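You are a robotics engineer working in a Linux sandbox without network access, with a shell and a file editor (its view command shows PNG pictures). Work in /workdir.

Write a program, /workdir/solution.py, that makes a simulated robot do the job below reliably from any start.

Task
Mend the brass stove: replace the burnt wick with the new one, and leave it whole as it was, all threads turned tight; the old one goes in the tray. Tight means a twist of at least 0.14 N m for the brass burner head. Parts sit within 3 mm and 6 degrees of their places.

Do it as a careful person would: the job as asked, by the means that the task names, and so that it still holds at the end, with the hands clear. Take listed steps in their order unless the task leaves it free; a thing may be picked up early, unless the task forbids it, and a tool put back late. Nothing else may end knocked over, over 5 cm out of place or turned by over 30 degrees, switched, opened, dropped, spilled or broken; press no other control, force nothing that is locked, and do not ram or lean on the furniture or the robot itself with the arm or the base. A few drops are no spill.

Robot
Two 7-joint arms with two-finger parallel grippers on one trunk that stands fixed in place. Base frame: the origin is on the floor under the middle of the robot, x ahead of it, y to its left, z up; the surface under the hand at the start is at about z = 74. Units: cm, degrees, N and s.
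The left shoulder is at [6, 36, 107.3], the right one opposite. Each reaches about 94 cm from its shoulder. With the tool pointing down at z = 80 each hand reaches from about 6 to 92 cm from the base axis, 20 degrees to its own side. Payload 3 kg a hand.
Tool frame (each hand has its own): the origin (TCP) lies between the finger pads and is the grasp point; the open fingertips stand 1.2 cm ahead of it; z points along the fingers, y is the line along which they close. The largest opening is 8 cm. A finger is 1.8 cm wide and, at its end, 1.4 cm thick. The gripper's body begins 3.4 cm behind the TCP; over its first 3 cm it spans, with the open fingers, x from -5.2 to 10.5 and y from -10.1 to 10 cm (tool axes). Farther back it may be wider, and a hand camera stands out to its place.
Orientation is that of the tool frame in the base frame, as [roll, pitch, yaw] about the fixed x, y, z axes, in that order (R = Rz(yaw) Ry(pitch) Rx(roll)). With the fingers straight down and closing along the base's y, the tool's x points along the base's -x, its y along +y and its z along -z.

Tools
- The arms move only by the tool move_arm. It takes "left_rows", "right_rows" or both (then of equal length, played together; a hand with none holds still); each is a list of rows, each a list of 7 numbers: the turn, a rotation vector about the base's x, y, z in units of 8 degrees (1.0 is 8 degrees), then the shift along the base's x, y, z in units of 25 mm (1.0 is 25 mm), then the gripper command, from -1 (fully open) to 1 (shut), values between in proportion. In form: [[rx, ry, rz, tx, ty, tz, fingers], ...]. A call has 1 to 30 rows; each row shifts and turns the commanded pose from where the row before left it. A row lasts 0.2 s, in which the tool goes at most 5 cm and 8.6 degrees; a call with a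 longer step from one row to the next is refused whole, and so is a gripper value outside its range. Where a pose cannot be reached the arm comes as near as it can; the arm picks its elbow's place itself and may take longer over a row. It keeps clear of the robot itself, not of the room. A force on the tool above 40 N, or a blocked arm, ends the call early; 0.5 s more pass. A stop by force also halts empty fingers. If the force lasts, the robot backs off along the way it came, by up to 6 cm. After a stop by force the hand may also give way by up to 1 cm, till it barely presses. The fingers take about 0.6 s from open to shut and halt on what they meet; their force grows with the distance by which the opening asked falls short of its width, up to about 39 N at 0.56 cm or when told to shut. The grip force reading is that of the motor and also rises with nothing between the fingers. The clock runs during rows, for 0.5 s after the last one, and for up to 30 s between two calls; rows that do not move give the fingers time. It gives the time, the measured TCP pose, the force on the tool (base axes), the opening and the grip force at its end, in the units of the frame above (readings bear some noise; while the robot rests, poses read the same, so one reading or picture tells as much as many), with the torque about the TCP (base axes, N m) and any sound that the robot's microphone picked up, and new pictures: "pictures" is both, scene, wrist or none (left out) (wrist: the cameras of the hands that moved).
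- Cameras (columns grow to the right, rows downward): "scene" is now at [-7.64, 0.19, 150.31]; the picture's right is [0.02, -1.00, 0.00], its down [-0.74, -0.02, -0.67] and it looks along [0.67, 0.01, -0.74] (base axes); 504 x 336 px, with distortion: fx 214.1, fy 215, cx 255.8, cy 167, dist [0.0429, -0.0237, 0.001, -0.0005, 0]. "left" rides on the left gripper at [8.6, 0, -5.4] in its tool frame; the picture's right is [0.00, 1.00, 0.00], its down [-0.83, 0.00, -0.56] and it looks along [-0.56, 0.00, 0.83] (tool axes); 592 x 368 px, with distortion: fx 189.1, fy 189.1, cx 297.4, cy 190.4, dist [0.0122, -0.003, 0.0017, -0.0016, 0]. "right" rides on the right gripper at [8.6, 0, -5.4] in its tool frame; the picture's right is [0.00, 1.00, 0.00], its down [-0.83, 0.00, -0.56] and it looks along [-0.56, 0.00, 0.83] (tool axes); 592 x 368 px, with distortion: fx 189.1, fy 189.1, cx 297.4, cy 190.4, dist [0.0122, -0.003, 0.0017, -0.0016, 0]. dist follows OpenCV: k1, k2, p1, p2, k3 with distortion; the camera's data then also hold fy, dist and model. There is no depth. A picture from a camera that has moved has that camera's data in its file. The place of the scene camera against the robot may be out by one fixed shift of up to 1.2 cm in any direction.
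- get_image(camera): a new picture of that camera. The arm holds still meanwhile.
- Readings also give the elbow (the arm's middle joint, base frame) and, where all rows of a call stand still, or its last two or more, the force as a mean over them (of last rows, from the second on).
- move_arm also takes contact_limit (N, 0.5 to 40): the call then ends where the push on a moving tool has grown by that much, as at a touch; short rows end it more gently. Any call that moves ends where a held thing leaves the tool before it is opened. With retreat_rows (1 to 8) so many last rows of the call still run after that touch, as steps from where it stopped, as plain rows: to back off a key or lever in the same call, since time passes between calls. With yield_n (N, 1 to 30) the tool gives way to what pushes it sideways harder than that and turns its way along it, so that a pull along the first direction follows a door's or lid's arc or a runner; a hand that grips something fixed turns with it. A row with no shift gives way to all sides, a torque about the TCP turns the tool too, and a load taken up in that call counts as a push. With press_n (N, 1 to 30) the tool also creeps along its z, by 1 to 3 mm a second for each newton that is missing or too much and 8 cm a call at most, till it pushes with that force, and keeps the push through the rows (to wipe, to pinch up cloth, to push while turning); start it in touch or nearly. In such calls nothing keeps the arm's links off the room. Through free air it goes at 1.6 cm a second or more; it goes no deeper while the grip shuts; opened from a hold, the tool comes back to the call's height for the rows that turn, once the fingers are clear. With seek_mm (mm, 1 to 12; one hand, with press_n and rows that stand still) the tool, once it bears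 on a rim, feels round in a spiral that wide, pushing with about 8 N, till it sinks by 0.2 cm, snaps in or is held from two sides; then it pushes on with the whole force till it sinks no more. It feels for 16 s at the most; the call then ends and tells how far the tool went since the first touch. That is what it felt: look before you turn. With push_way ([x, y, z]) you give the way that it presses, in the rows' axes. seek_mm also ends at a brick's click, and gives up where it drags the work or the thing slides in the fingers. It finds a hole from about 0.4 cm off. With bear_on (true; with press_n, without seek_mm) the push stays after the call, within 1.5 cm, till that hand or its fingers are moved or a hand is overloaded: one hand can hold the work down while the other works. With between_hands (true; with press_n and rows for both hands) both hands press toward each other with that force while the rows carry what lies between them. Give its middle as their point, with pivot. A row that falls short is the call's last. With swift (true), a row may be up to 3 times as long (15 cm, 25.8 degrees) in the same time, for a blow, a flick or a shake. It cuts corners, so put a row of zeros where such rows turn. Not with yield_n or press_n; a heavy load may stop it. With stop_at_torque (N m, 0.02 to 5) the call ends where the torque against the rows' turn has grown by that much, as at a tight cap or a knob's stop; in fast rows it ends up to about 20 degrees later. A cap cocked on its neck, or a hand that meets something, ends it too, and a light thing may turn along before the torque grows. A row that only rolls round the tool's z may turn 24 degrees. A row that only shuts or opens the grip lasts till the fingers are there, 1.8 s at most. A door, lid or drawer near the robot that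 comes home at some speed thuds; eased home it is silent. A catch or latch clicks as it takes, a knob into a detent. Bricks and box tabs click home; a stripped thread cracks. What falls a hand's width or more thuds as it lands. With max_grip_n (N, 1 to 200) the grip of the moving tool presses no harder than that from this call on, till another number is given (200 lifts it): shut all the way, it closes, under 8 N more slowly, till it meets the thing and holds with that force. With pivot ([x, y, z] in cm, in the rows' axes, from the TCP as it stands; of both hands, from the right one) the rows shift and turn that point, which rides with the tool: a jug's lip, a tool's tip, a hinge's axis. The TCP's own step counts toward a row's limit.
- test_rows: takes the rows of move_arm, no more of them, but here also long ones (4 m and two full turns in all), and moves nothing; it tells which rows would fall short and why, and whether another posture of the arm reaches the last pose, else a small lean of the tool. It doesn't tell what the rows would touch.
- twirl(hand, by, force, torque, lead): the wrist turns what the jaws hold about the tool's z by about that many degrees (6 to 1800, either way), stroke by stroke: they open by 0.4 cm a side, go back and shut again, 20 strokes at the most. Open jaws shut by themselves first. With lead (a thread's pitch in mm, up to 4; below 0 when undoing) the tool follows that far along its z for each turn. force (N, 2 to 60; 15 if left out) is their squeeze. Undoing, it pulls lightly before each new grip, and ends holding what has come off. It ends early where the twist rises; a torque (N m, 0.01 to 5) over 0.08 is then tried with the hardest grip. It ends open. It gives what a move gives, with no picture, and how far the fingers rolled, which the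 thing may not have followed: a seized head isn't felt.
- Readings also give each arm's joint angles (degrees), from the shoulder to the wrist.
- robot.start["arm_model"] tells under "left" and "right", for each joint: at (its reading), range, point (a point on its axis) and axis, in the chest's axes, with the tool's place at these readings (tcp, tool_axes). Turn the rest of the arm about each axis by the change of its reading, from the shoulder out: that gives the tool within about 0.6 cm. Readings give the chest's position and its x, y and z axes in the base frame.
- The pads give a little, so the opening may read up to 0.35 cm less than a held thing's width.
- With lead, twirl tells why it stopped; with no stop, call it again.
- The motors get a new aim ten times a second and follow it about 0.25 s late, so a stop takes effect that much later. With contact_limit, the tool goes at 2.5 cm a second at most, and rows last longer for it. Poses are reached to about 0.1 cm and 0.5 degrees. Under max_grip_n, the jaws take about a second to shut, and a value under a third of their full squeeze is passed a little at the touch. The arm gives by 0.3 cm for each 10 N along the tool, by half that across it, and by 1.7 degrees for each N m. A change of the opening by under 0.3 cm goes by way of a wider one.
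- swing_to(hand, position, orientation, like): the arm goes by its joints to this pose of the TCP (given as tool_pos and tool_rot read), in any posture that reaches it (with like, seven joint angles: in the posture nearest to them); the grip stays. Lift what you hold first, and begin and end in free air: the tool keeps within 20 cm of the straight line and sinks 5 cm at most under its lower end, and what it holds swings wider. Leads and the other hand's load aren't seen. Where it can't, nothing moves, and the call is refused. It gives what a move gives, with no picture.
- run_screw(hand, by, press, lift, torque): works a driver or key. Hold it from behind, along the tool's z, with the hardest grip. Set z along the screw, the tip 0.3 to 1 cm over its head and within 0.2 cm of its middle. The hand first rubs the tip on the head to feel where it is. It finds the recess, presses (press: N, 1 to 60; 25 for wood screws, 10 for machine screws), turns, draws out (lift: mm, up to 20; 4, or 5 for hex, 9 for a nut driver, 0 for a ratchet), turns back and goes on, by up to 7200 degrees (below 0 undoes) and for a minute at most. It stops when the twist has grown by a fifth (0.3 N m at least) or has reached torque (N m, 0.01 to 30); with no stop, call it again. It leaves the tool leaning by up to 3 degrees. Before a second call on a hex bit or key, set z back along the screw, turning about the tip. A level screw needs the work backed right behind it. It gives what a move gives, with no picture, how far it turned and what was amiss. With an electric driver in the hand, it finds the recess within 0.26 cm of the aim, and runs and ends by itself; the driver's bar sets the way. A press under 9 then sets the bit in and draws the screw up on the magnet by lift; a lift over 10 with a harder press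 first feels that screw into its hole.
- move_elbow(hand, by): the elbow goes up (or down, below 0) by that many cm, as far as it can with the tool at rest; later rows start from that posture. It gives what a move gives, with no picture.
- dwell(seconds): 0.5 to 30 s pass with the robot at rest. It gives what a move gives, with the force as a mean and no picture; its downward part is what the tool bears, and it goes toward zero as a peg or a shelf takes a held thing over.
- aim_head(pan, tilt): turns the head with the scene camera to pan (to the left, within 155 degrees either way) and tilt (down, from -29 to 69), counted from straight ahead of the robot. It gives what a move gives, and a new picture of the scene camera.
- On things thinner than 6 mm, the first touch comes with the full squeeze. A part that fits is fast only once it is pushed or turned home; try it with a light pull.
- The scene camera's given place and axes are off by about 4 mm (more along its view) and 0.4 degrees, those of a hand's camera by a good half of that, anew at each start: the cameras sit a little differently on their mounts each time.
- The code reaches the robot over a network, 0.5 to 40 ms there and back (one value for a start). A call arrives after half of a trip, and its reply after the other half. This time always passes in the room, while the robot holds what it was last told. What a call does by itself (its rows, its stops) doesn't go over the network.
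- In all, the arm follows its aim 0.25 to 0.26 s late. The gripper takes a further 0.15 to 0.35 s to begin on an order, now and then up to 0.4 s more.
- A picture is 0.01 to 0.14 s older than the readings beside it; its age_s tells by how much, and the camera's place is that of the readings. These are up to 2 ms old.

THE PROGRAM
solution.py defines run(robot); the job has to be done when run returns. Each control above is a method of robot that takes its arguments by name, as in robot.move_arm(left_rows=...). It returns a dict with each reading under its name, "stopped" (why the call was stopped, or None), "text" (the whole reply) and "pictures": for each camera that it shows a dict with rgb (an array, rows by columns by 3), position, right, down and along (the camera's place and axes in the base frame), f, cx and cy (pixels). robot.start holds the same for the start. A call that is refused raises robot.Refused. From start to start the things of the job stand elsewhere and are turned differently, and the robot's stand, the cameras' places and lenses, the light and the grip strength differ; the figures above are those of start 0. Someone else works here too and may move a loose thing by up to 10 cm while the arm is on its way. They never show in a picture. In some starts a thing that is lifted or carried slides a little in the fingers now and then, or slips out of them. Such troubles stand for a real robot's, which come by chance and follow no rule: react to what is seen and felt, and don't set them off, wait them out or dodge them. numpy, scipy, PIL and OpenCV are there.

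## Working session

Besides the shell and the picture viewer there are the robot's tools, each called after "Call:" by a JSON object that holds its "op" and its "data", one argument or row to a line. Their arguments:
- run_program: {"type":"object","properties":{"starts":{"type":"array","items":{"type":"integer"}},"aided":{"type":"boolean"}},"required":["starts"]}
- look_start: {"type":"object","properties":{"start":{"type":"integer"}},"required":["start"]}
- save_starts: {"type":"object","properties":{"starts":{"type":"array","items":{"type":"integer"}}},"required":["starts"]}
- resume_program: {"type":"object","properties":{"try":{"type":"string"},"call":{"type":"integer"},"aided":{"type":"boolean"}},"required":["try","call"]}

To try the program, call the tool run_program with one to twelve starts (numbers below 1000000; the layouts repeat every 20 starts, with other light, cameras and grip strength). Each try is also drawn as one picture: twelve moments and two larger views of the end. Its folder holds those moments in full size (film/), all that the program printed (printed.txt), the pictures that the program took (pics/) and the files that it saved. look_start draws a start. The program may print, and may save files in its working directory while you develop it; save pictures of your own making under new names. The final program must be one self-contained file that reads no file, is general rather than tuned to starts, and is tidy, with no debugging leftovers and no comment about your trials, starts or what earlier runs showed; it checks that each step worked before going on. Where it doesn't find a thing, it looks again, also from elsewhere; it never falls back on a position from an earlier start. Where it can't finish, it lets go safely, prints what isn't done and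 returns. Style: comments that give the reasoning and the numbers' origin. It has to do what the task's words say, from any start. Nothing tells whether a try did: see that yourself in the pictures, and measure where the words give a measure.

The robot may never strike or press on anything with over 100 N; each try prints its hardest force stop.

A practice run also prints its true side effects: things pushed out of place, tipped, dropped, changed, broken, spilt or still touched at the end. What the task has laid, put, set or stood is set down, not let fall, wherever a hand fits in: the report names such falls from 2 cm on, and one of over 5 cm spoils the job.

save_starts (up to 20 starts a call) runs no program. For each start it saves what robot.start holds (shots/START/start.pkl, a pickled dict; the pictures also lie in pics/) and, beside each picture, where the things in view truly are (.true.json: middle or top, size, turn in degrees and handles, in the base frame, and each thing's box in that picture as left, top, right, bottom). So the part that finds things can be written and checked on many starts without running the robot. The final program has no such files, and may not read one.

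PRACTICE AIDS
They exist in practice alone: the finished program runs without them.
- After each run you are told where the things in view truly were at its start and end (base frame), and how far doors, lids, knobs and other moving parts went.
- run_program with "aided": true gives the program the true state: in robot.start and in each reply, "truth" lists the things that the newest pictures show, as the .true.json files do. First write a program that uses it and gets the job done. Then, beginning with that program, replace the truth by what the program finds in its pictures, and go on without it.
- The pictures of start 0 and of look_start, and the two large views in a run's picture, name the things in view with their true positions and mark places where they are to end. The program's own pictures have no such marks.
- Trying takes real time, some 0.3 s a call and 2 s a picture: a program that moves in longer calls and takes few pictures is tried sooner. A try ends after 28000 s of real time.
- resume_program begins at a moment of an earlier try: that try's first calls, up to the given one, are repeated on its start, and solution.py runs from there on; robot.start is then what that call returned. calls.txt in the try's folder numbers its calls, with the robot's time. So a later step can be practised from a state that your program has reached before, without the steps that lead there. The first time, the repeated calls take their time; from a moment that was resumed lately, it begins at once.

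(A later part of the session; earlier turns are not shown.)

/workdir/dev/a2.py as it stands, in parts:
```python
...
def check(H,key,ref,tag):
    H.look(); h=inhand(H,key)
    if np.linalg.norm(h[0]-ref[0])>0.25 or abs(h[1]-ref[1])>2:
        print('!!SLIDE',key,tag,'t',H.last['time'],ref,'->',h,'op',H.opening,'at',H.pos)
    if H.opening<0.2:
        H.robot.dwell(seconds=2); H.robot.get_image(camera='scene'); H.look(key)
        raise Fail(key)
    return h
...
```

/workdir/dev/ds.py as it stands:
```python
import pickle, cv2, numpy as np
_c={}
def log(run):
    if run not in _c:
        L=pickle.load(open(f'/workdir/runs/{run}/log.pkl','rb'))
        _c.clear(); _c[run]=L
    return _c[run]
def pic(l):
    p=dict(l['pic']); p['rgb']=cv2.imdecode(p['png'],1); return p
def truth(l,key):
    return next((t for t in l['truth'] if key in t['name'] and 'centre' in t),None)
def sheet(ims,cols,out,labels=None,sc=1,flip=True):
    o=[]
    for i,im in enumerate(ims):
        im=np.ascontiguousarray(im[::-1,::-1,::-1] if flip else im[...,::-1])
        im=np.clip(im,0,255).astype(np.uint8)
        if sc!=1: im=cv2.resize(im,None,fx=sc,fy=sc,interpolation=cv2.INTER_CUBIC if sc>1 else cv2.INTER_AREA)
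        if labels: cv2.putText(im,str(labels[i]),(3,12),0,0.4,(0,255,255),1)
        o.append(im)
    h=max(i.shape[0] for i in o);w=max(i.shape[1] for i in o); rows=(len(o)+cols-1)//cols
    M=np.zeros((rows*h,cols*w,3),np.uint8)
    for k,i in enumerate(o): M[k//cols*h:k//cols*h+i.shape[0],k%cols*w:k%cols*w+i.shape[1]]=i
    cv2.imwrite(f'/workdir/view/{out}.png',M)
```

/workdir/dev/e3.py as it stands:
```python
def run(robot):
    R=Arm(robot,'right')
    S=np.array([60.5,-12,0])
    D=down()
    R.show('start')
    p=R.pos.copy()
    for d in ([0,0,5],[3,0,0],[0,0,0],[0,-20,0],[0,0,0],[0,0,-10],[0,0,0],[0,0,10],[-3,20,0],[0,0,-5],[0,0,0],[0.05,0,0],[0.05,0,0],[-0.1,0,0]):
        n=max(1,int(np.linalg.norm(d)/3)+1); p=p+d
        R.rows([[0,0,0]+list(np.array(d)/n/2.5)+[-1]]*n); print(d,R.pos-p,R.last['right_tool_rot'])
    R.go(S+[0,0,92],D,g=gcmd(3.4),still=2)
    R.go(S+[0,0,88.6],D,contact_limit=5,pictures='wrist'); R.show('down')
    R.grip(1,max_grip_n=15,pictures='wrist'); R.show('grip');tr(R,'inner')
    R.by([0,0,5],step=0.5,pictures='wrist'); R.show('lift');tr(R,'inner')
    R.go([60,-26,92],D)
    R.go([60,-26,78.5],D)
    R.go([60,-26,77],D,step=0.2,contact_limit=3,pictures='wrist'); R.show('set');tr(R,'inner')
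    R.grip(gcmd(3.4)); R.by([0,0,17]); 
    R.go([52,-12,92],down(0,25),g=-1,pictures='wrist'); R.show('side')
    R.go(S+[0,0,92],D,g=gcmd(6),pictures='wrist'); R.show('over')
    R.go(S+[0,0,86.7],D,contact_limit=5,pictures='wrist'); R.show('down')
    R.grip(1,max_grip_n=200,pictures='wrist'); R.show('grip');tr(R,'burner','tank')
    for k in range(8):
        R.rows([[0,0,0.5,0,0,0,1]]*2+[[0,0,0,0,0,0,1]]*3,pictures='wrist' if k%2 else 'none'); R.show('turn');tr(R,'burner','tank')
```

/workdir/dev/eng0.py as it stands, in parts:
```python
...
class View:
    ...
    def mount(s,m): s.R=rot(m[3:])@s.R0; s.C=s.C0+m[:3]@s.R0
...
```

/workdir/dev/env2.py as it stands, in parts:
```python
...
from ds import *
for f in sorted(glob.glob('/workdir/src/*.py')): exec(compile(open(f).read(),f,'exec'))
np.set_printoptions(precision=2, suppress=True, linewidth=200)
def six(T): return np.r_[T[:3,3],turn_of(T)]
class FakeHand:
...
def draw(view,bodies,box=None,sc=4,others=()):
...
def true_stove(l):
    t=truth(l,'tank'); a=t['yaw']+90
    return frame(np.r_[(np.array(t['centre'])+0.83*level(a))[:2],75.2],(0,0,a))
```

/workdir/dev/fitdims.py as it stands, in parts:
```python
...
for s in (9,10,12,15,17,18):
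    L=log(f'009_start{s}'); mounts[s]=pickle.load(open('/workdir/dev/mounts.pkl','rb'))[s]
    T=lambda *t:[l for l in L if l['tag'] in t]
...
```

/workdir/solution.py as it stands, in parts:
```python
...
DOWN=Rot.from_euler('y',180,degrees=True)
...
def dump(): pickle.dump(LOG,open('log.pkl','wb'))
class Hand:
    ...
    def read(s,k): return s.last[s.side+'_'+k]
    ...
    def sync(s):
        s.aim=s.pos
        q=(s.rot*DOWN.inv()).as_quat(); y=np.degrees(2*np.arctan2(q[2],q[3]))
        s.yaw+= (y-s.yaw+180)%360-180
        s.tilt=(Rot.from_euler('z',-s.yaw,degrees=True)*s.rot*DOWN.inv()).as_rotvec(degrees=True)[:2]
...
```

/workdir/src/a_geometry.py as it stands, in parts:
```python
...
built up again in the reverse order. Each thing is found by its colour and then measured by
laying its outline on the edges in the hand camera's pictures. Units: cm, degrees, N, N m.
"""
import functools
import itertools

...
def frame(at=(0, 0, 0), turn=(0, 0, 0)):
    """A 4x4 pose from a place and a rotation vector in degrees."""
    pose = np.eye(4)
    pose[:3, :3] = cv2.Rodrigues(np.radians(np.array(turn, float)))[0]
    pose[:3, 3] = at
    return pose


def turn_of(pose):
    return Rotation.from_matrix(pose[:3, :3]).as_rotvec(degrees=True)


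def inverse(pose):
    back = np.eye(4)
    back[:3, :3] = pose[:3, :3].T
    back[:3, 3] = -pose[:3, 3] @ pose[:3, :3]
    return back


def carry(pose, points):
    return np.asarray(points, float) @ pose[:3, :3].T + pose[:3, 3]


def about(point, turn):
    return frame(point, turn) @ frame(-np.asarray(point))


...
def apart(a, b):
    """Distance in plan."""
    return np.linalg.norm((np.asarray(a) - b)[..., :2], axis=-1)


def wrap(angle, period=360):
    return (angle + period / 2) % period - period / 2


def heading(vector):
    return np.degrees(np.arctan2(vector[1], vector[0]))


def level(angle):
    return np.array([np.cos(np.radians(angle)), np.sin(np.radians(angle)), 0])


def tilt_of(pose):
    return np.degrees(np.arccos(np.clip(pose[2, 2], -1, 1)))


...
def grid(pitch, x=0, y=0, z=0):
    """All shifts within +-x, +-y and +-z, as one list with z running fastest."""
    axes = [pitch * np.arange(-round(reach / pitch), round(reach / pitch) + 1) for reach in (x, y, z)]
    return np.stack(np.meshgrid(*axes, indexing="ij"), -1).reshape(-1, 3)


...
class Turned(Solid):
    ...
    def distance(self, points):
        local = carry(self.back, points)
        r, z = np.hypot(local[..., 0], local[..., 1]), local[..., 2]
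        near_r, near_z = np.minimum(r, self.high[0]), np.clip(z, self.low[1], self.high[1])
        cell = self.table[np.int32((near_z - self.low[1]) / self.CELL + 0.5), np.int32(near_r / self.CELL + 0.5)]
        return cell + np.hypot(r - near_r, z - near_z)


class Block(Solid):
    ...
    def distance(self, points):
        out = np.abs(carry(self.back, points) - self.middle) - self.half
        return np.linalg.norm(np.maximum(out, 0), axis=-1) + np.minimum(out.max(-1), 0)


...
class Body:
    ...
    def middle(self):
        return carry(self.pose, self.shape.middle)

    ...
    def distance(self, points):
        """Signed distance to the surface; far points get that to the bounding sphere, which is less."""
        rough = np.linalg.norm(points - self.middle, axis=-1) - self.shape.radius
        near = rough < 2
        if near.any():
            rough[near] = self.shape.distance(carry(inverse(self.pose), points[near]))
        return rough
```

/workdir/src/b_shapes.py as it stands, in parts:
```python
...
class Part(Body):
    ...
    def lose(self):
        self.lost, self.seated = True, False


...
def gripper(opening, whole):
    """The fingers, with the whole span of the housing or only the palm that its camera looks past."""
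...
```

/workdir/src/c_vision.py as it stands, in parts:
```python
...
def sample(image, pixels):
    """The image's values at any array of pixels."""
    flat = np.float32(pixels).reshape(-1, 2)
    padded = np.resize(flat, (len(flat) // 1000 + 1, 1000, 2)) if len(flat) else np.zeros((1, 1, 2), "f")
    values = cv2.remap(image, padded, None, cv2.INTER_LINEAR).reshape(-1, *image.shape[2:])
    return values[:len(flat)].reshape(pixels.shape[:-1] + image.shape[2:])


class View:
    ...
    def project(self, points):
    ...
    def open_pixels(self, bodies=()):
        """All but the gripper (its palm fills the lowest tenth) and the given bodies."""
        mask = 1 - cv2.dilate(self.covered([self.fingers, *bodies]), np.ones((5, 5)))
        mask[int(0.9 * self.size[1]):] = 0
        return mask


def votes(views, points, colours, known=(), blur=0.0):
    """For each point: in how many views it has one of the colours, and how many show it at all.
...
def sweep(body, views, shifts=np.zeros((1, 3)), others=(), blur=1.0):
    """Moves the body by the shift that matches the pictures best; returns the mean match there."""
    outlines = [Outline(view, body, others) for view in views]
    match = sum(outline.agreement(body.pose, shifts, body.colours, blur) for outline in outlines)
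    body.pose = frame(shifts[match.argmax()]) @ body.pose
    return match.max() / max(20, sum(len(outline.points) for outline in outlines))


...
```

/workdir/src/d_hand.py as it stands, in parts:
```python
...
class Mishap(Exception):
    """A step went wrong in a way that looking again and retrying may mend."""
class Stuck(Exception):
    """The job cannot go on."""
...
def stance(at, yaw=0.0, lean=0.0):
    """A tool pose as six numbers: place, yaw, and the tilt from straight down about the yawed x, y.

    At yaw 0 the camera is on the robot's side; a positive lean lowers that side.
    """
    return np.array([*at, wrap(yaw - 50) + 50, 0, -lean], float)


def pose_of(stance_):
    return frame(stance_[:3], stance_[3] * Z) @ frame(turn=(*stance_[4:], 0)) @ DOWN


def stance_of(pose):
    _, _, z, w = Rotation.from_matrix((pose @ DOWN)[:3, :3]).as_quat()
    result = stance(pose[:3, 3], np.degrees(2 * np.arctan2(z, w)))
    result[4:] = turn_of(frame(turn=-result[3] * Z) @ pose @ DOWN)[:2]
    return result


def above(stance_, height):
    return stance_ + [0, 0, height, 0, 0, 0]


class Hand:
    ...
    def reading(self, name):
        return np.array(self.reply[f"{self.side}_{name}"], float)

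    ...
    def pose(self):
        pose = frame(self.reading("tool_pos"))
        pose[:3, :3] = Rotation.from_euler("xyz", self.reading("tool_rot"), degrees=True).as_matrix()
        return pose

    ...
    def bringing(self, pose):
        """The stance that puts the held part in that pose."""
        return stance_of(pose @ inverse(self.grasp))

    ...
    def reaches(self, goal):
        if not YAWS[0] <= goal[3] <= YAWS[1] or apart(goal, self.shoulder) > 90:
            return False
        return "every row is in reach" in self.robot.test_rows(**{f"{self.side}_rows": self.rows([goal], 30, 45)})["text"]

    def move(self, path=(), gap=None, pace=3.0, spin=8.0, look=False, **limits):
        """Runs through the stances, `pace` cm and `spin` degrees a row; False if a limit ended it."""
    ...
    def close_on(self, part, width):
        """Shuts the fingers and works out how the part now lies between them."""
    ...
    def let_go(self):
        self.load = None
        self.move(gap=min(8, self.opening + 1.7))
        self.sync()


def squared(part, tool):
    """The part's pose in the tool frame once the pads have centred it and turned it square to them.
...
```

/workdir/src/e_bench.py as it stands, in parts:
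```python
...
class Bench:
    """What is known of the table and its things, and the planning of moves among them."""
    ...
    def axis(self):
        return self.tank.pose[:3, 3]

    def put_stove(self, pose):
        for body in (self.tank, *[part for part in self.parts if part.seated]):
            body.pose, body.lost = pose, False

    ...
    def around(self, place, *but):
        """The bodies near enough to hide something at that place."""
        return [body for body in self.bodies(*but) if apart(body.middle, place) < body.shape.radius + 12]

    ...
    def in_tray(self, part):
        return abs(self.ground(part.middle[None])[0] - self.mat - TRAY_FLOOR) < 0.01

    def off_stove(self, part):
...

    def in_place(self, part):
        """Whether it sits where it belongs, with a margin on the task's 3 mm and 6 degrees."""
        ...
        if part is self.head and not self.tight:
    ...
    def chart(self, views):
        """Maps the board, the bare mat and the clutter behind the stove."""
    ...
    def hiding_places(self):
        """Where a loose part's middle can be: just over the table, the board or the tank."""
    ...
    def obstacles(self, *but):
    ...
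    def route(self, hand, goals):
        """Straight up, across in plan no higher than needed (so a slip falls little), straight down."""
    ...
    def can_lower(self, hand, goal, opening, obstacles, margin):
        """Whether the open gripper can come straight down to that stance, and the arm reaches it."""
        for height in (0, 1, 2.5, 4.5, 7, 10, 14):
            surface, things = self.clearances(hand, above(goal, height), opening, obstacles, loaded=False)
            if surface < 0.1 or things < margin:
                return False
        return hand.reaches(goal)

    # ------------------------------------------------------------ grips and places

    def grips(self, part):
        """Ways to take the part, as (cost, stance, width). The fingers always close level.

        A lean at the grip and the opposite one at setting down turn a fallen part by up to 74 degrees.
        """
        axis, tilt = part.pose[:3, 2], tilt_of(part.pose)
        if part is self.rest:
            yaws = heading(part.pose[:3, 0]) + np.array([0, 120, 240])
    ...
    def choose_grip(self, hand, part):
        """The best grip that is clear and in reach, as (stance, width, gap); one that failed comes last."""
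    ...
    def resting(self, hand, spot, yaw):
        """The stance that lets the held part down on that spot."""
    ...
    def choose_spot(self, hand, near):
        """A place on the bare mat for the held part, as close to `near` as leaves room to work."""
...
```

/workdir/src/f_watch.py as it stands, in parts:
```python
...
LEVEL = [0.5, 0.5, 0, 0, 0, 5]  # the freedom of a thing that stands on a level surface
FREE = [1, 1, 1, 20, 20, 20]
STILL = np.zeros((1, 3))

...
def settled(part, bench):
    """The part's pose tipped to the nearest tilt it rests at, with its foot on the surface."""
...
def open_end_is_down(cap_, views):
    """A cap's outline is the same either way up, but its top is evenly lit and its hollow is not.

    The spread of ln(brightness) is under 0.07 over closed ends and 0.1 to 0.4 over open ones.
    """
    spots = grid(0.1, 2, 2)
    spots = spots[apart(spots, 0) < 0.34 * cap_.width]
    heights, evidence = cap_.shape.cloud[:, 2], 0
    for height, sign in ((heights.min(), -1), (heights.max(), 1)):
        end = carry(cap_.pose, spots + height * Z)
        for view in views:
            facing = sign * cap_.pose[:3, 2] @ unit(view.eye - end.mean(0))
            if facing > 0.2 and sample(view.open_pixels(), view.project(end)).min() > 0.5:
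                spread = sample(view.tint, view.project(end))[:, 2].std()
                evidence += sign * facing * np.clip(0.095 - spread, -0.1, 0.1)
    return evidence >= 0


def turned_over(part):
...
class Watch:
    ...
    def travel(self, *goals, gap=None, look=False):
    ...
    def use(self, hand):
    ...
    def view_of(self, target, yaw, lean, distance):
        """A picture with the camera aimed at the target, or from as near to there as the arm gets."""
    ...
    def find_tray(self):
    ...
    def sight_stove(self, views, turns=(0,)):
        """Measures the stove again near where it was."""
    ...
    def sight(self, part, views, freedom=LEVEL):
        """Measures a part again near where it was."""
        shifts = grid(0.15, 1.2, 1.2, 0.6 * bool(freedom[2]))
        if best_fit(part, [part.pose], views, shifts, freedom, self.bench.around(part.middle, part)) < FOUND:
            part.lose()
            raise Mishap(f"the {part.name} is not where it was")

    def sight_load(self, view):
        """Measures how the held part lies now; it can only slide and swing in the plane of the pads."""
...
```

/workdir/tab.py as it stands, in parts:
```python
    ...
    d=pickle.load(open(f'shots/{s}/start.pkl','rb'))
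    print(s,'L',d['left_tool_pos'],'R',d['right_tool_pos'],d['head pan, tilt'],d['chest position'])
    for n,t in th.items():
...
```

```bash
cd /workdir && python - <<'EOF'
def sub(path, old, new, count=1):
    s=open(path).read(); assert old in s, (path, old); open(path,'w').write(s.replace(old,new,count))
sub('src/f_watch.py', "shifts = grid(0.15, 1.2, 1.2, 0.6 * bool(freedom[2]))", "shifts = grid(0.15, *1.2 * np.sign(freedom[:3]))")
sub('src/f_watch.py', "FREE = [1, 1, 1, 20, 20, 20]\n", "RISING = [0, 0, 0.3, 0, 0, 0]\nFREE = [1, 1, 1, 20, 20, 20]\n")
sub('src/a_geometry.py', "import functools\n", "import collections\nimport functools\n")
sub('src/e_bench.py', """    # ------------------------------------------------------------ grips and places
""", """    def can_seat(self, hand, goal):
        \"\"\"Whether the part, as it lies in the fingers, can be put on the stove with the tool there.\"\"\"
        fingers = Body(gripper(round(hand.opening, 1), True), pose_of(goal))
        upright = np.abs(goal[4:]).max() < (5 if hand.load is self.head else 20)  # the head has to be turned
        return upright and fingers.distance(self.obstacles(hand.load)).min() > -0.15 and hand.reaches(goal)

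    def doorway(self, stance_):
        \"\"\"The pot rest need not clear the burner: along one leg's heading, the others pass beside it.\"\"\"
        way = wrap(heading(self.tank.pose[:3, 0]) + 90, 120) - 90
        return stance_ + [*12 * level(way), 0, 0, 0]

    # ------------------------------------------------------------ grips and places
""")
EOF
cat > src/g_job.py <<'EOF'


# ---------------------------------------------------------------- the job

HOVER = 4.5  # over a grip: the fingertips are clear, and the part is in the middle of the picture
TOUCH = dict(pace=0.25, contact_limit=3)  # six times the force's noise; short rows keep the overrun near 1 mm
STROKE = (-72, 183)  # the wrist's yaws for turning the head: 30 rows of 8.5 degrees
TURNS = 3.6  # the thread takes about three
TWIST = 0.22  # the 0.14 asked for, plus three times the torque's noise
TRIES = 8  # of any one step
# The parts have 1 to 2 mm of play, so after a miss the aim is varied in steps of that size.
NUDGES = [np.zeros(6)] + [np.r_[size * level(way), np.zeros(3)] for size in (0.13, 0.26) for way in (0, 180, 90, 270)]


class Job(Watch):
    def __init__(self, robot):
        super().__init__(robot)
        self.robot, self.checked = robot, False

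    def next_step(self):
        """What is to be done now, judged by what is known of the bench; None when all is done."""
        bench = self.bench
        if self.hand.load:  # left over from a step that went wrong
            return (self.hand.let_go,) if self.hand.load.seated else (self.park, self.hand.load)
        if bench.tank.lost:
            return (self.find_stove,)
        if bench.tray.lost:
            return (self.survey,) if bench.tray.pose is None else (self.find_tray,)
        for part in bench.parts:
            if part.lost:
                return self.search, part
        if not bench.off_stove(bench.burnt):
            for part in (bench.rest, bench.outer, bench.inner, bench.head):
                if not bench.off_stove(part):
                    return self.take_off, part
        if not bench.in_tray(bench.burnt):
            return self.discard, bench.burnt
        for part in (bench.fresh, bench.head, bench.inner, bench.outer, bench.rest):
            if not part.seated:
                return self.put_on, part
            if part is bench.head and not bench.tight:
                return self.tighten, part
        return None if self.checked else (self.check_tray,)

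    def work(self):
        tries = collections.Counter()
        while step := self.next_step():
            action, *parts = step
            title = " the ".join([action.__name__.replace("_", " "), *[part.name for part in parts]])
            tries[title] += 1
            if tries[title] > TRIES:
                raise Stuck(f"{TRIES} tries to {title} failed")
            try:
                action(*parts)
            except (Mishap, self.robot.Refused) as mishap:
                print(f"Trying to {title}: {mishap}")

    # ------------------------------------------------------------ picking up and setting down

    def grip(self, part, goal, width, gap):
        """Looks from just above the grip, comes down to where the part is now and shuts the fingers."""
        bench, hand, before = self.bench, self.hand, part.pose
        view = self.travel(above(goal, HOVER), gap=gap, look=True)
        threaded = part is bench.head and part.seated
        if part.seated:  # a stroke on the head may have dragged the tank round
            self.sight_stove([view], turns=range(-45, 46, 15) if threaded else (0,))
        self.sight(part, [view], RISING if threaded else LEVEL)
        if part is bench.rest:
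            goal = stance_of(part.pose @ inverse(before) @ pose_of(goal))
        else:
            goal = goal + [*(part.middle - carry(before, part.shape.middle)), 0, 0, 0]
        try:
            hand.sync()
            hand.move([above(goal, HOVER - 1), goal], contact_limit=5)
            if hand.aim[2] > goal[2] + 0.4:
                raise Mishap("the fingers met something on their way down")
            hand.close_on(part, width)
        except Mishap:
            part.failed_grips.append(goal)
            part.lose()
            raise

    def take(self, part, hands=None):
        """Picks the part up with the first of the hands that has a clear grip on it."""
        for hand in hands or (self.right, self.left):
            if way := self.bench.choose_grip(hand, part):
                self.use(hand)
                self.grip(part, *way)
                part.seated = False
                hand.move([above(hand.aim, 2.4)], pace=0.6)
                return
        part.lose()
        raise Mishap("there is no way to grip it as it lies")

    def set_down(self, spot, yaw, via=(), check=None):
        bench, hand, part = self.bench, self.hand, self.hand.load
        view = self.travel(*via, above(bench.resting(hand, spot, yaw), 2.5), look=True)
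        if check:
            check(view)
        self.sight_load(view)
        goal = bench.resting(hand, spot, yaw)
        hand.sync()
        hand.move([above(goal, 2), above(goal, -0.6)], **TOUCH)
        if hand.aim[2] > goal[2] + 0.9:
            bench.clutter = np.r_[bench.clutter, spot[None]]
            raise Mishap("something is in the way where it was to go")
        hand.let_go()
        hand.move([above(hand.aim, HOVER)], pace=1.5, look=True)
        if min(abs(rest - tilt_of(part.pose)) for rest in part.rests) > 6:
            part.lose()  # it has rocked over, and is to be measured anew
        else:
            part.pose = settled(part, bench)
            self.sight(part, [hand.view()])

    def park(self, part):
        """Sets the held part on the mat on this hand's side of the board, the tall pot rest farther off."""
        bench, hand = self.bench, self.hand
        near = bench.axis + [0, np.sign(hand.shoulder[1]) * (52 if part is bench.rest else 24), 0]
        leaving = part is bench.rest and not bench.off_stove(part)
        self.set_down(*bench.choose_spot(hand, near), via=[bench.doorway(hand.aim)] * int(leaving))

    def take_off(self, part):
        if part is self.bench.head and part.seated:
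            self.unscrew(part)
        else:
            self.take(part)
        self.park(part)

    # ------------------------------------------------------------ the tray

    def tray_yaw(self, hand):
        """A yaw in reach at which the fingers open along the tray's longer side, or None."""
        tray = self.bench.tray
        yaws = heading(tray.pose[:3, 0]) + np.array([0, 180])
        return next((yaw for yaw in yaws if hand.reaches(stance(tray.middle + 0.5 * Z, yaw))), None)

    def sight_tray(self, view):
        tray = self.bench.tray
        floor = carry(tray.pose, grid(0.5, 3.5, 4.5) + TRAY_FLOOR * Z)
        hits, seen = votes([view], floor, tray.colours, [self.bench.burnt])
        if hits.sum() < 0.8 * seen.sum():
            tray.lost = True
            raise Mishap("the tray is not where it was")

    def discard(self, wick):
        """Lays the wick in the tray; a hand that does not reach it leaves the wick for the other."""
        bench = self.bench
        self.take(wick, sorted((self.right, self.left), key=lambda hand: self.tray_yaw(hand) is None))
        spot, yaw = carry(bench.tray.pose, TRAY_FLOOR * Z), self.tray_yaw(self.hand)
        if yaw is None:
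            self.set_down(*bench.choose_spot(self.hand, spot))
        else:
            self.set_down(spot, yaw, check=self.sight_tray)

    def check_tray(self):
        bench = self.bench
        self.use(self.right)
        views = [self.view_of(bench.burnt.middle, yaw, 0, 22) for yaw in (0, 60)]
        self.sight_tray(views[-1])
        self.sight(bench.burnt, views)
        self.checked = bench.in_tray(bench.burnt)

    # ------------------------------------------------------------ putting parts on

    def put_on(self, part):
        bench = self.bench
        self.take(part)
        hand = self.hand
        tank_yaw = heading(bench.tank.pose[:3, 0])
        spin = (wrap(tank_yaw, 120) if part is bench.rest else STROKE[1] if part is bench.head else 0) - tank_yaw

        def goal():
            return hand.bringing(bench.tank.pose @ frame(turn=spin * Z))

        if not bench.can_seat(hand, goal()):  # set down, it will lie better for the next grip
            return self.park(part)
        entering = part is bench.rest and bench.off_stove(part)
        view = self.travel(*[bench.doorway(goal())] * int(entering), above(goal(), part.entry + 1.2), look=True)
        for nudge in NUDGES:
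            self.sight_load(view)
            self.sight_stove([view])
            if not bench.can_seat(hand, goal()):
                raise Mishap("it has shifted too far in the fingers")
            if self.insert(part, goal() + nudge):
                break
            hand.move([above(goal(), part.entry + 1.2)], pace=1, look=True)
            view = hand.view()
        else:
            if part in (bench.inner, bench.outer):  # the only other way for a cap to stand
                hand.grasp = inverse(hand.pose) @ turned_over(part)
            raise Mishap("it does not go into its place")
        part.seated = True
        if part is bench.head:
            return self.tighten(part)
        hand.let_go()
        hand.move([above(hand.aim, HOVER)], pace=1.5, look=True)
        views = [hand.view(), self.view_of(bench.axis + part.hold, 90, 0, 17)]
        self.sight_stove(views)
        self.sight(part, views, FREE)
        if not bench.in_place(part):
            part.lose()
            raise Mishap("it does not sit in its place")

    def insert(self, part, goal):
        """Lowers the part until it touches, trimming the tool's place on the way; True if it went home."""
        hand = self.hand
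        for height in (part.entry + 0.7, part.entry + 0.35):
            hand.sync()
            hand.move([above(goal, height)], pace=0.5)
        for height in (*np.arange(part.entry - 0.4, 0.5, -0.8), -0.4):
            hand.sync()
            if not hand.move([above(goal, height)], **TOUCH):
                break
        # The nearest false seats are 0.4 too high for a cap, and 0.15 for the head on the stem's tip.
        return hand.pose[2, 3] - goal[2] < (THREAD + 0.1 if part is self.bench.head else 0.25)

    # ------------------------------------------------------------ the thread

    def grip_head(self, yaw):
        """Takes hold of the head on the stove; returns how high it stands on its thread."""
        head = self.bench.head
        self.use(self.right)
        self.grip(head, stance(carry(head.pose, head.hold), yaw), head.width, head.gap)
        return head.middle[2] - carry(self.bench.tank.pose, head.shape.middle)[2]

    def turn_head(self, by, **limits):
        """Turns the held head about its own axis; False if the twist stopped it."""
        hand = self.hand
        hand.sync()
        angles = np.linspace(0, by, int(abs(by) / 8.51) + 2)[1:]
        return hand.move([stance_of(about(hand.load.middle, angle * Z) @ hand.pose) for angle in angles],
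                         spin=8.55, **limits)

    def unscrew(self, head):
        """Undoes the head and lifts it. The hand presses down, so the board's friction holds the tank."""
        bench = self.bench
        turned = stroke = extra = 0
        for _ in range(14):
            before = bench.tank.pose
            self.grip_head(STROKE[0])
            dragged = turn_of(bench.tank.pose @ inverse(before))[2]
            turned += stroke - dragged
            if turned > 360 * TURNS and self.lifts_off(head):
                return
            extra = min(10, extra + 5 * (dragged > 10))
            # A short, hard-pressed stroke breaks it loose; after that it runs freely.
            stroke, press = (STROKE[1] - STROKE[0], 8 + extra) if turned > 15 else (30, 20 + extra)
            bench.tight = False
            self.hand.move([self.hand.aim] * 3, press_n=press)
            self.turn_head(stroke, press_n=press)
            self.hand.let_go()
        raise Mishap("the head does not come off")

    def lifts_off(self, head):
        """Raises the head a little, and sets it back if the tank is seen to come along."""
        bench, hand, start = self.bench, self.hand, self.hand.aim
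        hand.move([above(start, 0.8)], pace=0.25, look=True)
        tank = Body(TANK, bench.tank.pose)
        sweep(tank, [hand.view()], grid(0.1, z=1), bench.around(bench.axis, bench.tank))
        head.seated = tank.pose[2, 3] > bench.axis[2] + 0.3
        if head.seated:
            hand.move([start], pace=0.25)
        return not head.seated

    def tighten(self, head):
        """Runs the head down until the twist rises, then pulls it tight if it is seen to be home."""
        for _ in range(10):
            if not self.hand.load:
                self.grip_head(STROKE[1])
            snug = not self.turn_head(STROKE[0] - self.hand.aim[3], press_n=10, stop_at_torque=0.1)
            self.hand.let_go()
            if snug:
                self.bench.tight = self.grip_head(90) < THREAD / 2 and self.pull_tight()
                self.hand.let_go()
                if self.bench.tight:
                    return
        self.unscrew(head)
        raise Mishap("the head's thread did not take")

    def pull_tight(self):
        """The twist grows by about 0.01 a degree, so steps of 2.5 degrees cannot overshoot far."""
        hand = self.hand
        for step in range(24):
            press = 20 if step < 14 else 28  # more, should the tank be slipping
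            self.turn_head(-2.5 if step else 0, press_n=press)
            twists = []
            for _ in range(3):
                twists.append(hand.reading("torque")[2])
                if np.mean(twists) < TWIST:
                    break
                hand.move()
            else:
                return True
        return False

    # ------------------------------------------------------------ the end

    def lower_and_let_go(self):
        hand = self.hand
        if hand.load and not hand.load.seated:
            hand.move([above(hand.aim, self.bench.mat - hand.load.foot)], **TOUCH)
        if hand.load:
            hand.let_go()

    def withdraw(self):
        """Leaves nothing in the fingers and the hands clear, whatever may still go wrong."""
        load = self.hand.load
        steps_ = [lambda: self.park(load)] if load and not load.seated else []
        for step in (*steps_, self.lower_and_let_go, lambda: self.travel(self.hand.home)):
            try:
                step()
            except (Mishap, Stuck, self.robot.Refused) as mishap:
                print(f"Withdrawing: {mishap}")

    def undone(self):
        bench = self.bench
        if bench.tray.pose is None:
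            return ["nothing was begun"]
        missing = [f"the {part.name} is not on the stove" for part in bench.parts
                   if part is not bench.burnt and not part.seated]
        binned = not bench.burnt.lost and bench.in_tray(bench.burnt)
        return missing + ["the head is not tight"] * (not bench.tight) + ["the burnt wick is not in the tray"] * (not binned)


def run(robot):
    job = Job(robot)
    try:
        job.work()
        print("The wick is replaced, the stove is whole and tight, and the old wick is in the tray.")
    except Stuck as reason:
        print(f"Stopped, as {reason}. Not done: {'; '.join(job.undone()) or 'the last check'}.")
    finally:
        job.withdraw()
EOF
cat > dev/wrap.py <<'EOF'


# ================================================================ DEV WRAPPER
import pickle, sys, time, traceback
np.set_printoptions(precision=2, suppress=True, linewidth=200)
NAMES={'pot rest':'rest','outer cap':'outer','inner cap':'inner','burner head':'burner','burnt wick':'burnt','new wick':'new wick'}
class Dev:
    def __init__(s,robot):
        s.robot=robot; s.Refused=robot.Refused; s.log=[]; s.start=robot.start; s.truth={}; s.keep('start',{},robot.start); s.time=0; s.n=0
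    def keep(s,name,kw,r):
        r=dict(r); P={}
        for c,p in (r.get('pictures') or {}).items():
            p=dict(p); p['png']=cv2.imencode('.png',p.pop('rgb'))[1]; P[c]=p
        r['pictures']=P; s.log.append((name,kw,r))
        if P: s.truth={t['name']:t for t in r.get('truth') or [] if 'centre' in t}
    def __getattr__(s,name):
        def call(**kw):
            try: r=getattr(s.robot,name)(**kw)
            except s.robot.Refused as e:
                s.log.append((name,kw,str(e))); raise
            s.keep(name,kw,r); s.time=r.get('time',s.time); s.n+=1
            if 'heard' in r['text']: say('heard',[l for l in r['text'].split('\n') if 'heard' in l])
            return r
        return call
    def true(s,key): return next((t for n,t in s.truth.items() if key in n),None)
DEV=None; LINES=[]
def say(*a):
    LINES.append('#%d t%.0f '%(DEV.n,DEV.time)+' '.join(str(x) for x in a))
    if DEV.loud: print(LINES[-1],flush=True)
def err(part):
    t=DEV.true(NAMES[part.name])
    if t is None or part.pose is None: return ''
    return 'ERR %s tilt %.1f/%s'%(part.middle-t['centre'],tilt_of(part.pose),t.get('tilt'))
SC=[]
_best_fit=best_fit
def best_fit(*a,**k):
    s=_best_fit(*a,**k); SC.append(round(float(s),2)); return s
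def hook(cls,name,after):
    f=getattr(cls,name)
    @functools.wraps(f)
    def g(self,*a,**k):
        n=len(SC); t=time.process_time()
        try: r=f(self,*a,**k)
        except Exception as e:
            say(name,[x.name for x in a if isinstance(x,Part)],'RAISED',type(e).__name__,e,SC[n:][-3:]); raise
        say(name,after(self,r,*a,**k),SC[n:][-3:],'%.1fs'%(time.process_time()-t)); return r
    setattr(cls,name,g)
def stove_text(s,*_,**__):
    b=s.bench; t=DEV.true('tank'); o='%s yaw %.1f'%(b.axis,heading(b.tank.pose[:3,0]))
    if t: a=t['yaw']+90; o+=' ERR %s %.1f'%((b.axis-np.array(t['centre'])-0.83*level(a))[:2],wrap(heading(b.tank.pose[:3,0])-a))
    return o
def tool_text(s): h=s.hand; return 'at %s F%s T%s op %.2f'%(stance_of(h.pose),h.reading('wrist_force'),h.reading('torque'),h.opening)
hook(Watch,'sight_stove',stove_text)
hook(Watch,'calibrate',lambda s,*_: stove_text(s)+' mount %s %s'%(s.hand.mount[:3,3],turn_of(s.hand.mount)))
hook(Watch,'survey',lambda s,*_: 'tray %s %.0f board %s %.0f clutter %d'%(s.bench.tray.middle,heading(s.bench.tray.pose[:3,0]),s.bench.board.pose[:3,3],heading(s.bench.board.pose[:3,0]),len(s.bench.clutter)))
hook(Watch,'sight',lambda s,r,p,*_: '%s %s %s'%(p.name,p.middle,err(p)))
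hook(Watch,'sight_load',lambda s,r,v: '%s in hand %s %s %s'%(s.hand.load.name,carry(s.hand.grasp,s.hand.load.hold),turn_of(s.hand.grasp@DOWN),err(s.hand.load)))
hook(Watch,'recognise',lambda s,r,p,v,pl: '%s near %s %s %s'%(p.name,pl,r,(p.middle,round(tilt_of(p.pose)),err(p)) if r else ''))
hook(Watch,'recognise_rest',lambda s,r,p,v,pl: '%s near %s %s %s'%(p.name,pl,r,(p.middle,err(p)) if r else ''))
hook(Job,'grip',lambda s,r,p,*_: p.name+' '+tool_text(s))
hook(Job,'insert',lambda s,r,p,g: '%s %s miss %s'%(p.name,r,stance_of(s.hand.pose)-g)+' F%s'%s.hand.reading('wrist_force'))
hook(Job,'turn_head',lambda s,r,by,**k: '%.0f %s '%(by,r)+tool_text(s))
hook(Job,'grip_head',lambda s,r,y: 'rise %.2f'%r)
hook(Job,'lifts_off',lambda s,r,h: str(r)+' '+tool_text(s))
hook(Job,'sight_tray',lambda s,r,v: '')
for _n in ('take_off','discard','put_on','search'): hook(Job,_n,lambda s,r,p: '======== '+p.name)
_run=run
def run(robot,loud=False):
    global DEV
    DEV=Dev(robot); DEV.loud=loud
    try: _run(DEV)
    except Exception:
        print(traceback.format_exc()[-1500:])
    finally:
        if not loud:
            pickle.dump(DEV.log,open('log.pkl','wb')); open('trace.txt','w').write('\n'.join(LINES)+'\n')
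        print('time',DEV.time,'calls',DEV.n)
EOF
cat > mk.sh <<'EOF'
#!/bin/bash
# ./mk.sh            final program
# ./mk.sh dev [x.py] with the logging wrapper and extra hooks
cd /workdir
cat src/*.py > solution.py
if [ "$1" = dev ]; then cat dev/wrap.py >> solution.py; [ -n "$2" ] && cat dev/$2 >> solution.py; fi
python -c "import solution" && wc -l solution.py
EOF
cat > dev/replay.py <<'EOF'
"""python dev/replay.py RUN : replays a logged run against the present sources."""
import sys,glob,pickle,cv2
class Diverged(BaseException): pass
class Replay:
    class Refused(Exception): pass
    def __init__(s,run):
        s.log=pickle.load(open(f'/workdir/runs/{run}/log.pkl','rb')); s.i=0; s.start=s.reply(s.log[0][2]); s.stop=10**9
    def reply(s,r):
        r=dict(r); r['pictures']={c:dict(p,rgb=cv2.imdecode(p['png'],1)) for c,p in r['pictures'].items()}; return r
    def __getattr__(s,name):
        def call(**kw):
            s.i+=1
            if s.i>=min(len(s.log),s.stop) or s.log[s.i][0]!=name or s.log[s.i][1].get('pictures')!=kw.get('pictures'): raise Diverged(s.i)
            r=s.log[s.i][2]
            if isinstance(r,str): raise s.Refused(r)
            return s.reply(r)
        return call
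def load(files=None):
    G={'__name__':'sol'}
    for f in files or sorted(glob.glob('/workdir/src/*.py'))+['/workdir/dev/wrap.py']: exec(compile(open(f).read(),f,'exec'),G)
    return G
def replay(run,stop=10**9,G=None,loud=True):
    """returns (G, job) at the moment that call number `stop` is asked for"""
    G=G or load(); R=Replay(run); R.stop=stop
    D=G['DEV']=G['Dev'](R); D.loud=loud; D.keep=lambda n,k,r: setattr(D,'truth',{t['name']:t for t in r.get('truth') or [] if 'centre' in t}) if r.get('pictures') else None
    job=G['Job'](D)
    try: job.work()
    except Diverged as e: print('diverged at',e)
    return G,job
if __name__=='__main__': replay(sys.argv[1],*map(int,sys.argv[2:]))
EOF
chmod +x mk.sh; ./mk.sh dev
```

```text
1622 solution.py
```

Call:
{"op": "run_program", "data": {
  "starts": [0,1],
  "aided": true
}}

```text
start 0: the program ran to its end; ended at 6 s after 2 calls; force stops 0; side effects: none; picture: runs/011_start0/film.png
truly, at the start (base frame, cm): new wick middle [48.9, -31.3, 75.5], turned 170.0 degrees; drilled outer cap middle [60.5, -12.0, 87.9], turned -90.0 degrees; three legged pot rest middle [60.6, -12.0, 84.6], turned -90.0 degrees; brass burner head middle [60.5, -12.0, 86.2], turned -90.0 degrees; burnt wick middle [60.5, -12.0, 82.6], turned -90.0 degrees; scrap tray top [59.0, 16.2, 74.4], turned -61.0 degrees; tray middle [59.0, 16.2, 75.3], turned -61.0 degrees; red lead middle [78.4, 11.0, 74.3]; grey lead middle [78.4, 25.0, 74.2]
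truly, at the end (base frame, cm): new wick middle [48.9, -31.3, 75.5], turned 170.0 degrees; drilled outer cap middle [60.5, -12.0, 87.9], turned -90.0 degrees; three legged pot rest middle [60.6, -12.0, 84.6], turned -90.0 degrees; brass burner head middle [60.5, -12.0, 86.2], turned -90.0 degrees; burnt wick middle [60.5, -12.0, 82.6], turned -90.0 degrees; scrap tray top [59.0, 16.2, 74.4], turned -61.0 degrees
Traceback (most recent call last):
  File "solution.py", line 1616, in run
    try: _run(DEV)
         ~~~~^^^^^
  File "solution.py", line 1540, in run
    job.work()
    ~~~~~~~~^^
  File "solution.py", line 1266, in work
    action(*parts)
    ~~~~~~^^^^^^^^
  File "solution.py", line 1068, in find_stove
    view = self.view_of(np.array([x, y, foot]), yaw, -10, 43)
  File "solution.py", line 1035, in view_of
    if hand.reaches(goal):
       ~~~~~~~~~~~~^^^^^^
  File "solution.py", line 635, in reaches
    if not YAWS[0] <= goal[3] <= YAWS[1] or apart(goal, self.shoulder) > 90:
                                            ~~~~~^^^^^^^^^^^^^^^^^^^^^
  File "solution.py", line 53, in apart
    return np.linalg.norm((np.asarray(a) - b)[..., :2], axis=-1)
                           ~~~~~~~~~~~~~~^~~
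ValueError: operands could not be broadcast together with shapes (6,) (3,) 

time 5.6 calls 2

start 1: the program ran to its end; ended at 6 s after 2 calls; force stops 0; side effects: none; picture: runs/011_start1/film.png
truly, at the start (base frame, cm): new wick middle [49.0, -32.3, 75.3], turned -60.0 degrees; drilled outer cap middle [55.5, -12.0, 87.9], turned -90.0 degrees; three legged pot rest middle [55.6, -12.0, 84.6], turned -90.0 degrees; brass burner head middle [55.5, -12.0, 86.2], turned -90.0 degrees; burnt wick middle [55.5, -12.0, 82.6], turned -90.0 degrees; scrap tray top [50.2, 16.7, 74.4], turned -110.0 degrees; red lead middle [73.4, 11.0, 74.3]; tray middle [50.2, 16.7, 75.3], turned -110.0 degrees; grey lead middle [73.4, 25.0, 74.2]; brass stove tank middle [54.7, -12.0, 80.1], turned -90.0 degrees; red plug middle [85.2, 8.0, 74.6], turned -90.0 degrees; red plug middle [85.2, 14.0, 74.6], turned -90.0 degrees; grey plug middle [85.1, 22.0, 74.5], turned -90.0 degrees; brass stove project board middle [54.5, -14.0, 75.0], turned -90.0 degrees; grey plug middle [85.1, 28.0, 74.5], turned -90.0 degrees
truly, at the end (base frame, cm): new wick middle [49.0, -32.3, 75.3], turned -60.0 degrees; drilled outer cap middle [55.5, -12.0, 87.9], turned -90.0 degrees; three legged pot rest middle [55.6, -12.0, 84.6], turned -90.0 degrees; brass burner head middle [55.5, -12.0, 86.2], turned -90.0 degrees; burnt wick middle [55.5, -12.0, 82.6], turned -90.0 degrees; scrap tray top [50.2, 16.7, 74.4], turned -110.0 degrees
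Traceback (most recent call last):
  File "solution.py", line 1616, in run
    try: _run(DEV)
         ~~~~^^^^^
  File "solution.py", line 1540, in run
    job.work()
    ~~~~~~~~^^
  File "solution.py", line 1266, in work
    action(*parts)
    ~~~~~~^^^^^^^^
  File "solution.py", line 1068, in find_stove
    view = self.view_of(np.array([x, y, foot]), yaw, -10, 43)
  File "solution.py", line 1035, in view_of
    if hand.reaches(goal):
       ~~~~~~~~~~~~^^^^^^
  File "solution.py", line 635, in reaches
    if not YAWS[0] <= goal[3] <= YAWS[1] or apart(goal, self.shoulder) > 90:
                                            ~~~~~^^^^^^^^^^^^^^^^^^^^^
  File "solution.py", line 53, in apart
    return np.linalg.norm((np.asarray(a) - b)[..., :2], axis=-1)
                           ~~~~~~~~~~~~~~^~~
ValueError: operands could not be broadcast together with shapes (6,) (3,) 

time 6.1 calls 2
```

```bash
cd /workdir && python - <<'EOF'
def sub(path, old, new, count=1):
    s=open(path).read(); assert old in s, (path, old); open(path,'w').write(s.replace(old,new,count))
sub('src/a_geometry.py', "np.linalg.norm((np.asarray(a) - b)[..., :2], axis=-1)", "np.linalg.norm(np.asarray(a)[..., :2] - np.asarray(b)[..., :2], axis=-1)")
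sub('src/f_watch.py', "apart(spots, 0)", "apart(spots, (0, 0))")
EOF
./mk.sh dev; python -m pyflakes solution.py 2>&1 | head
cat > /tmp/t1.py <<'EOF'
# offline shake-out of the planner with a kinematic dummy robot
exec(open('/workdir/dev/env2.py').read())
M=pickle.load(open('/workdir/dev/mounts.pkl','rb'))
L=log('009_start10'); H=FakeHand(M[10]); v=H.view(L[1]); pts=grid(1,20,40)+[62,-10,74]; px=v.project(pts)
H.mat_tint=np.median(sample(v.tint,px[sample(v.open_pixels(),px)>0.9]),0)
print([ (i,l['tag']) for i,l in enumerate(L)][:45])
b=Bench(); b.put_stove(true_stove(L[1]))
V=[H.view(l) for l in L if l['tag']=='survey']
t=time.time(); b.chart(V); print(six(b.board.pose),len(b.clutter),time.time()-t); b.find_tray(V); print(six(b.tray.pose),truth(L[1],'tray'))
sheet([draw(v,[b.tray],sc=300) for v in V],3,'out')
print(len(b.hiding_places()), len(b.obstacles()))
class R:
    start={'right_tool_pos':[44,-32,115],'right_tool_rot':[180,0,180],'right_opening':8}
    def test_rows(s,**k): return {'text':'every row is in reach'}
h=Hand(R(),'right',-1)
for p in b.parts[:5]:
    t=time.time(); g=b.choose_grip(h,p); print(p.name,g,time.time()-t)
g=b.choose_grip(h,b.rest)[0]
t=time.time(); r=b.route(h,[above(g,4.5)]); print(np.array(r),time.time()-t)
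R.start.update(right_tool_pos=list(g[:3]),right_opening=0.46); h.sync(); h.gap=0; h.load=b.rest; h.grasp=squared(b.rest,h.pose); b.rest.seated=False
t=time.time(); s=b.choose_spot(h,b.axis+[0,-52,0]); print(s,time.time()-t)
t=time.time(); r=b.route(h,[b.doorway(h.aim),above(b.resting(h,*s),2.5)]); print(np.array(r),time.time()-t)
EOF
OMP_NUM_THREADS=1 python /tmp/t1.py
```

```text
1622 solution.py
python3.13: No module named pyflakes
[(0, 'scene'), (1, 'first'), (2, 'cal'), (3, 'cal'), (4, 'cal'), (5, 'cal'), (6, 'cal'), (7, 'cal'), (8, 'cal'), (9, 'over rest'), (10, 'grip rest'), (11, 'held rest'), (12, 'held rest'), (13, 'held rest'), (14, 'parked rest'), (15, 'over outer'), (16, 'grip outer'), (17, 'held outer'), (18, 'after drop outer'), (19, 'over inner'), (20, 'grip inner'), (21, 'held inner'), (22, 'after drop inner'), (23, 'over burner'), (24, 'grip burner'), (25, 'held burner'), (26, 'held burner'), (27, 'after drop burner'), (28, 'stem'), (29, 'stem'), (30, 'over burnt'), (31, 'grip burnt'), (32, 'held burnt'), (33, 'after drop burnt'), (34, 'bare'), (35, 'bare'), (36, 'bare'), (37, 'survey'), (38, 'survey'), (39, 'survey'), (40, 'scene2'), (41, 'near inner'), (42, 'near inner'), (43, 'near inner'), (44, 'near burner')]
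[64.53 -8.97 75.2   0.    0.   -0.02] 2926 0.39765310287475586
[60.43 18.47 74.    0.    0.   16.82] {'name': 'tray', 'centre': [60.4, 18.7, 75.3], 'size': [11.0, 9.0, 2.6], 'yaw': -73.0, 'tilt': 0, 'foot_top_z': [74.0, 76.6]}
22513 7567
pot rest (array([67.68, -7.  , 91.  ,  0.  ,  0.  , -0.  ]), 0.48, 2.2) 0.002909421920776367
outer cap (array([65.53, -7.  , 88.35,  0.  ,  0.  , -0.  ]), 3.7, 5.4) 0.2743990421295166
inner cap (array([65.53, -7.  , 88.3 ,  0.  ,  0.  , -0.  ]), 2.2, 3.8) 0.28284430503845215
burner head (array([65.53, -7.  , 86.5 ,  0.  ,  0.  , -0.  ]), 4.33, 6.2) 0.29320406913757324
burnt wick (array([65.53, -7.  , 83.7 ,  0.  ,  0.  , -0.  ]), 3.75, 5.4) 0.2867550849914551
[[ 44.   -32.   115.     0.     0.    -0.  ]
 [ 45.82 -30.08 115.     0.     0.    -0.  ]
 [ 47.64 -28.15 113.5    0.     0.    -0.  ]
 [ 49.46 -26.23 112.     0.     0.    -0.  ]
 [ 51.29 -24.31 110.5    0.     0.    -0.  ]
 [ 53.11 -22.38 109.     0.     0.    -0.  ]
 [ 54.93 -20.46 107.5    0.     0.    -0.  ]
 [ 56.75 -18.54 106.     0.     0.    -0.  ]
 [ 58.57 -16.62 104.5    0.     0.    -0.  ]
 [ 60.39 -14.69 103.     0.     0.    -0.  ]
 [ 62.22 -12.77 101.5    0.     0.    -0.  ]
 [ 64.04 -10.85 100.81   0.     0.    -0.  ]
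 [ 65.86  -8.92 100.76   0.     0.    -0.  ]
 [ 67.68  -7.   100.64   0.     0.     0.  ]
 [ 67.68  -7.    95.5    0.     0.     0.  ]] 0.037573814392089844
(array([ 59.53, -49.  ,  74.  ]), np.float64(0.0)) 0.0288236141204834
[[ 67.68  -7.   112.67   0.     0.    -0.  ]
 [ 66.48  -9.08 112.67   0.     0.    -0.  ]
 [ 65.28 -11.16 112.43   0.     0.    -0.  ]
 [ 64.08 -13.24 112.43   0.     0.    -0.  ]
 [ 62.88 -15.31 112.39   0.     0.    -0.  ]
 [ 61.68 -17.39 112.09   0.     0.    -0.  ]
 [ 61.68 -20.03 111.23   0.     0.    -0.  ]
 [ 61.68 -22.66 110.89   0.     0.    -0.  ]
 [ 61.68 -25.29 110.13   0.     0.    -0.  ]
 [ 61.68 -27.93 108.76   0.     0.    -0.  ]
 [ 61.68 -30.56 107.38   0.     0.    -0.  ]
 [ 61.68 -33.2  105.17   0.     0.    -0.  ]
 [ 61.68 -35.83 102.14   0.     0.    -0.  ]
 [ 61.68 -38.46  97.64   0.     0.    -0.  ]
 [ 61.68 -41.1   91.4    0.     0.    -0.  ]
 [ 61.68 -43.73  91.4    0.     0.    -0.  ]
 [ 61.68 -46.37  91.4    0.     0.    -0.  ]
 [ 61.68 -49.    91.4    0.     0.     0.  ]
 [ 61.68 -49.    89.9    0.     0.     0.  ]] 0.3584761619567871
```

```bash
cd /workdir && sed -i 's/near = rough < 2$/near = rough < 4.5/' src/a_geometry.py && OMP_NUM_THREADS=1 python /tmp/t1.py | tail -24
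```

```text
 [ 64.04 -10.85 100.     0.     0.    -0.  ]
 [ 65.86  -8.92  98.5    0.     0.    -0.  ]
 [ 67.68  -7.    97.     0.     0.     0.  ]
 [ 67.68  -7.    95.5    0.     0.     0.  ]] 0.03429841995239258
(array([ 59.53, -49.  ,  74.  ]), np.float64(0.0)) 0.034784555435180664
[[ 67.68  -7.    95.51   0.     0.    -0.  ]
 [ 66.48  -9.08  95.92   0.     0.    -0.  ]
 [ 65.28 -11.16  95.92   0.     0.    -0.  ]
 [ 64.08 -13.24  95.92   0.     0.    -0.  ]
 [ 62.88 -15.31  95.04   0.     0.    -0.  ]
 [ 61.68 -17.39  93.32   0.     0.    -0.  ]
 [ 61.68 -20.03  93.     0.     0.    -0.  ]
 [ 61.68 -22.66  93.     0.     0.    -0.  ]
 [ 61.68 -25.29  93.     0.     0.    -0.  ]
 [ 61.68 -27.93  93.     0.     0.    -0.  ]
 [ 61.68 -30.56  93.     0.     0.    -0.  ]
 [ 61.68 -33.2   93.     0.     0.    -0.  ]
 [ 61.68 -35.83  92.62   0.     0.    -0.  ]
 [ 61.68 -38.46  91.4    0.     0.    -0.  ]
 [ 61.68 -41.1   91.4    0.     0.    -0.  ]
 [ 61.68 -43.73  91.4    0.     0.    -0.  ]
 [ 61.68 -46.37  91.4    0.     0.    -0.  ]
 [ 61.68 -49.    91.4    0.     0.     0.  ]
 [ 61.68 -49.    89.9    0.     0.     0.  ]] 0.25328874588012695
```

View /workdir/view/out.png

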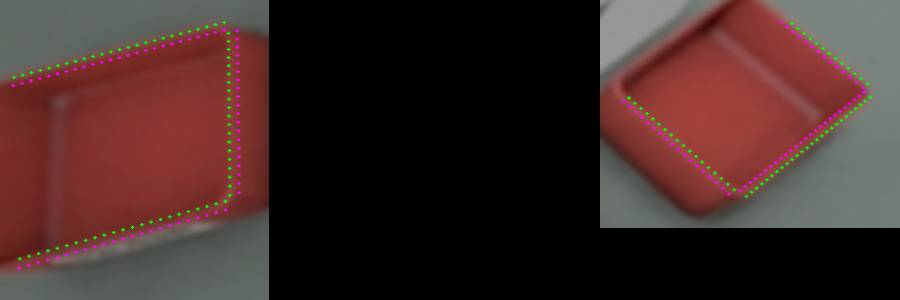

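```bash
cd /workdir && ./mk.sh dev
```

```text
1622 solution.py
```

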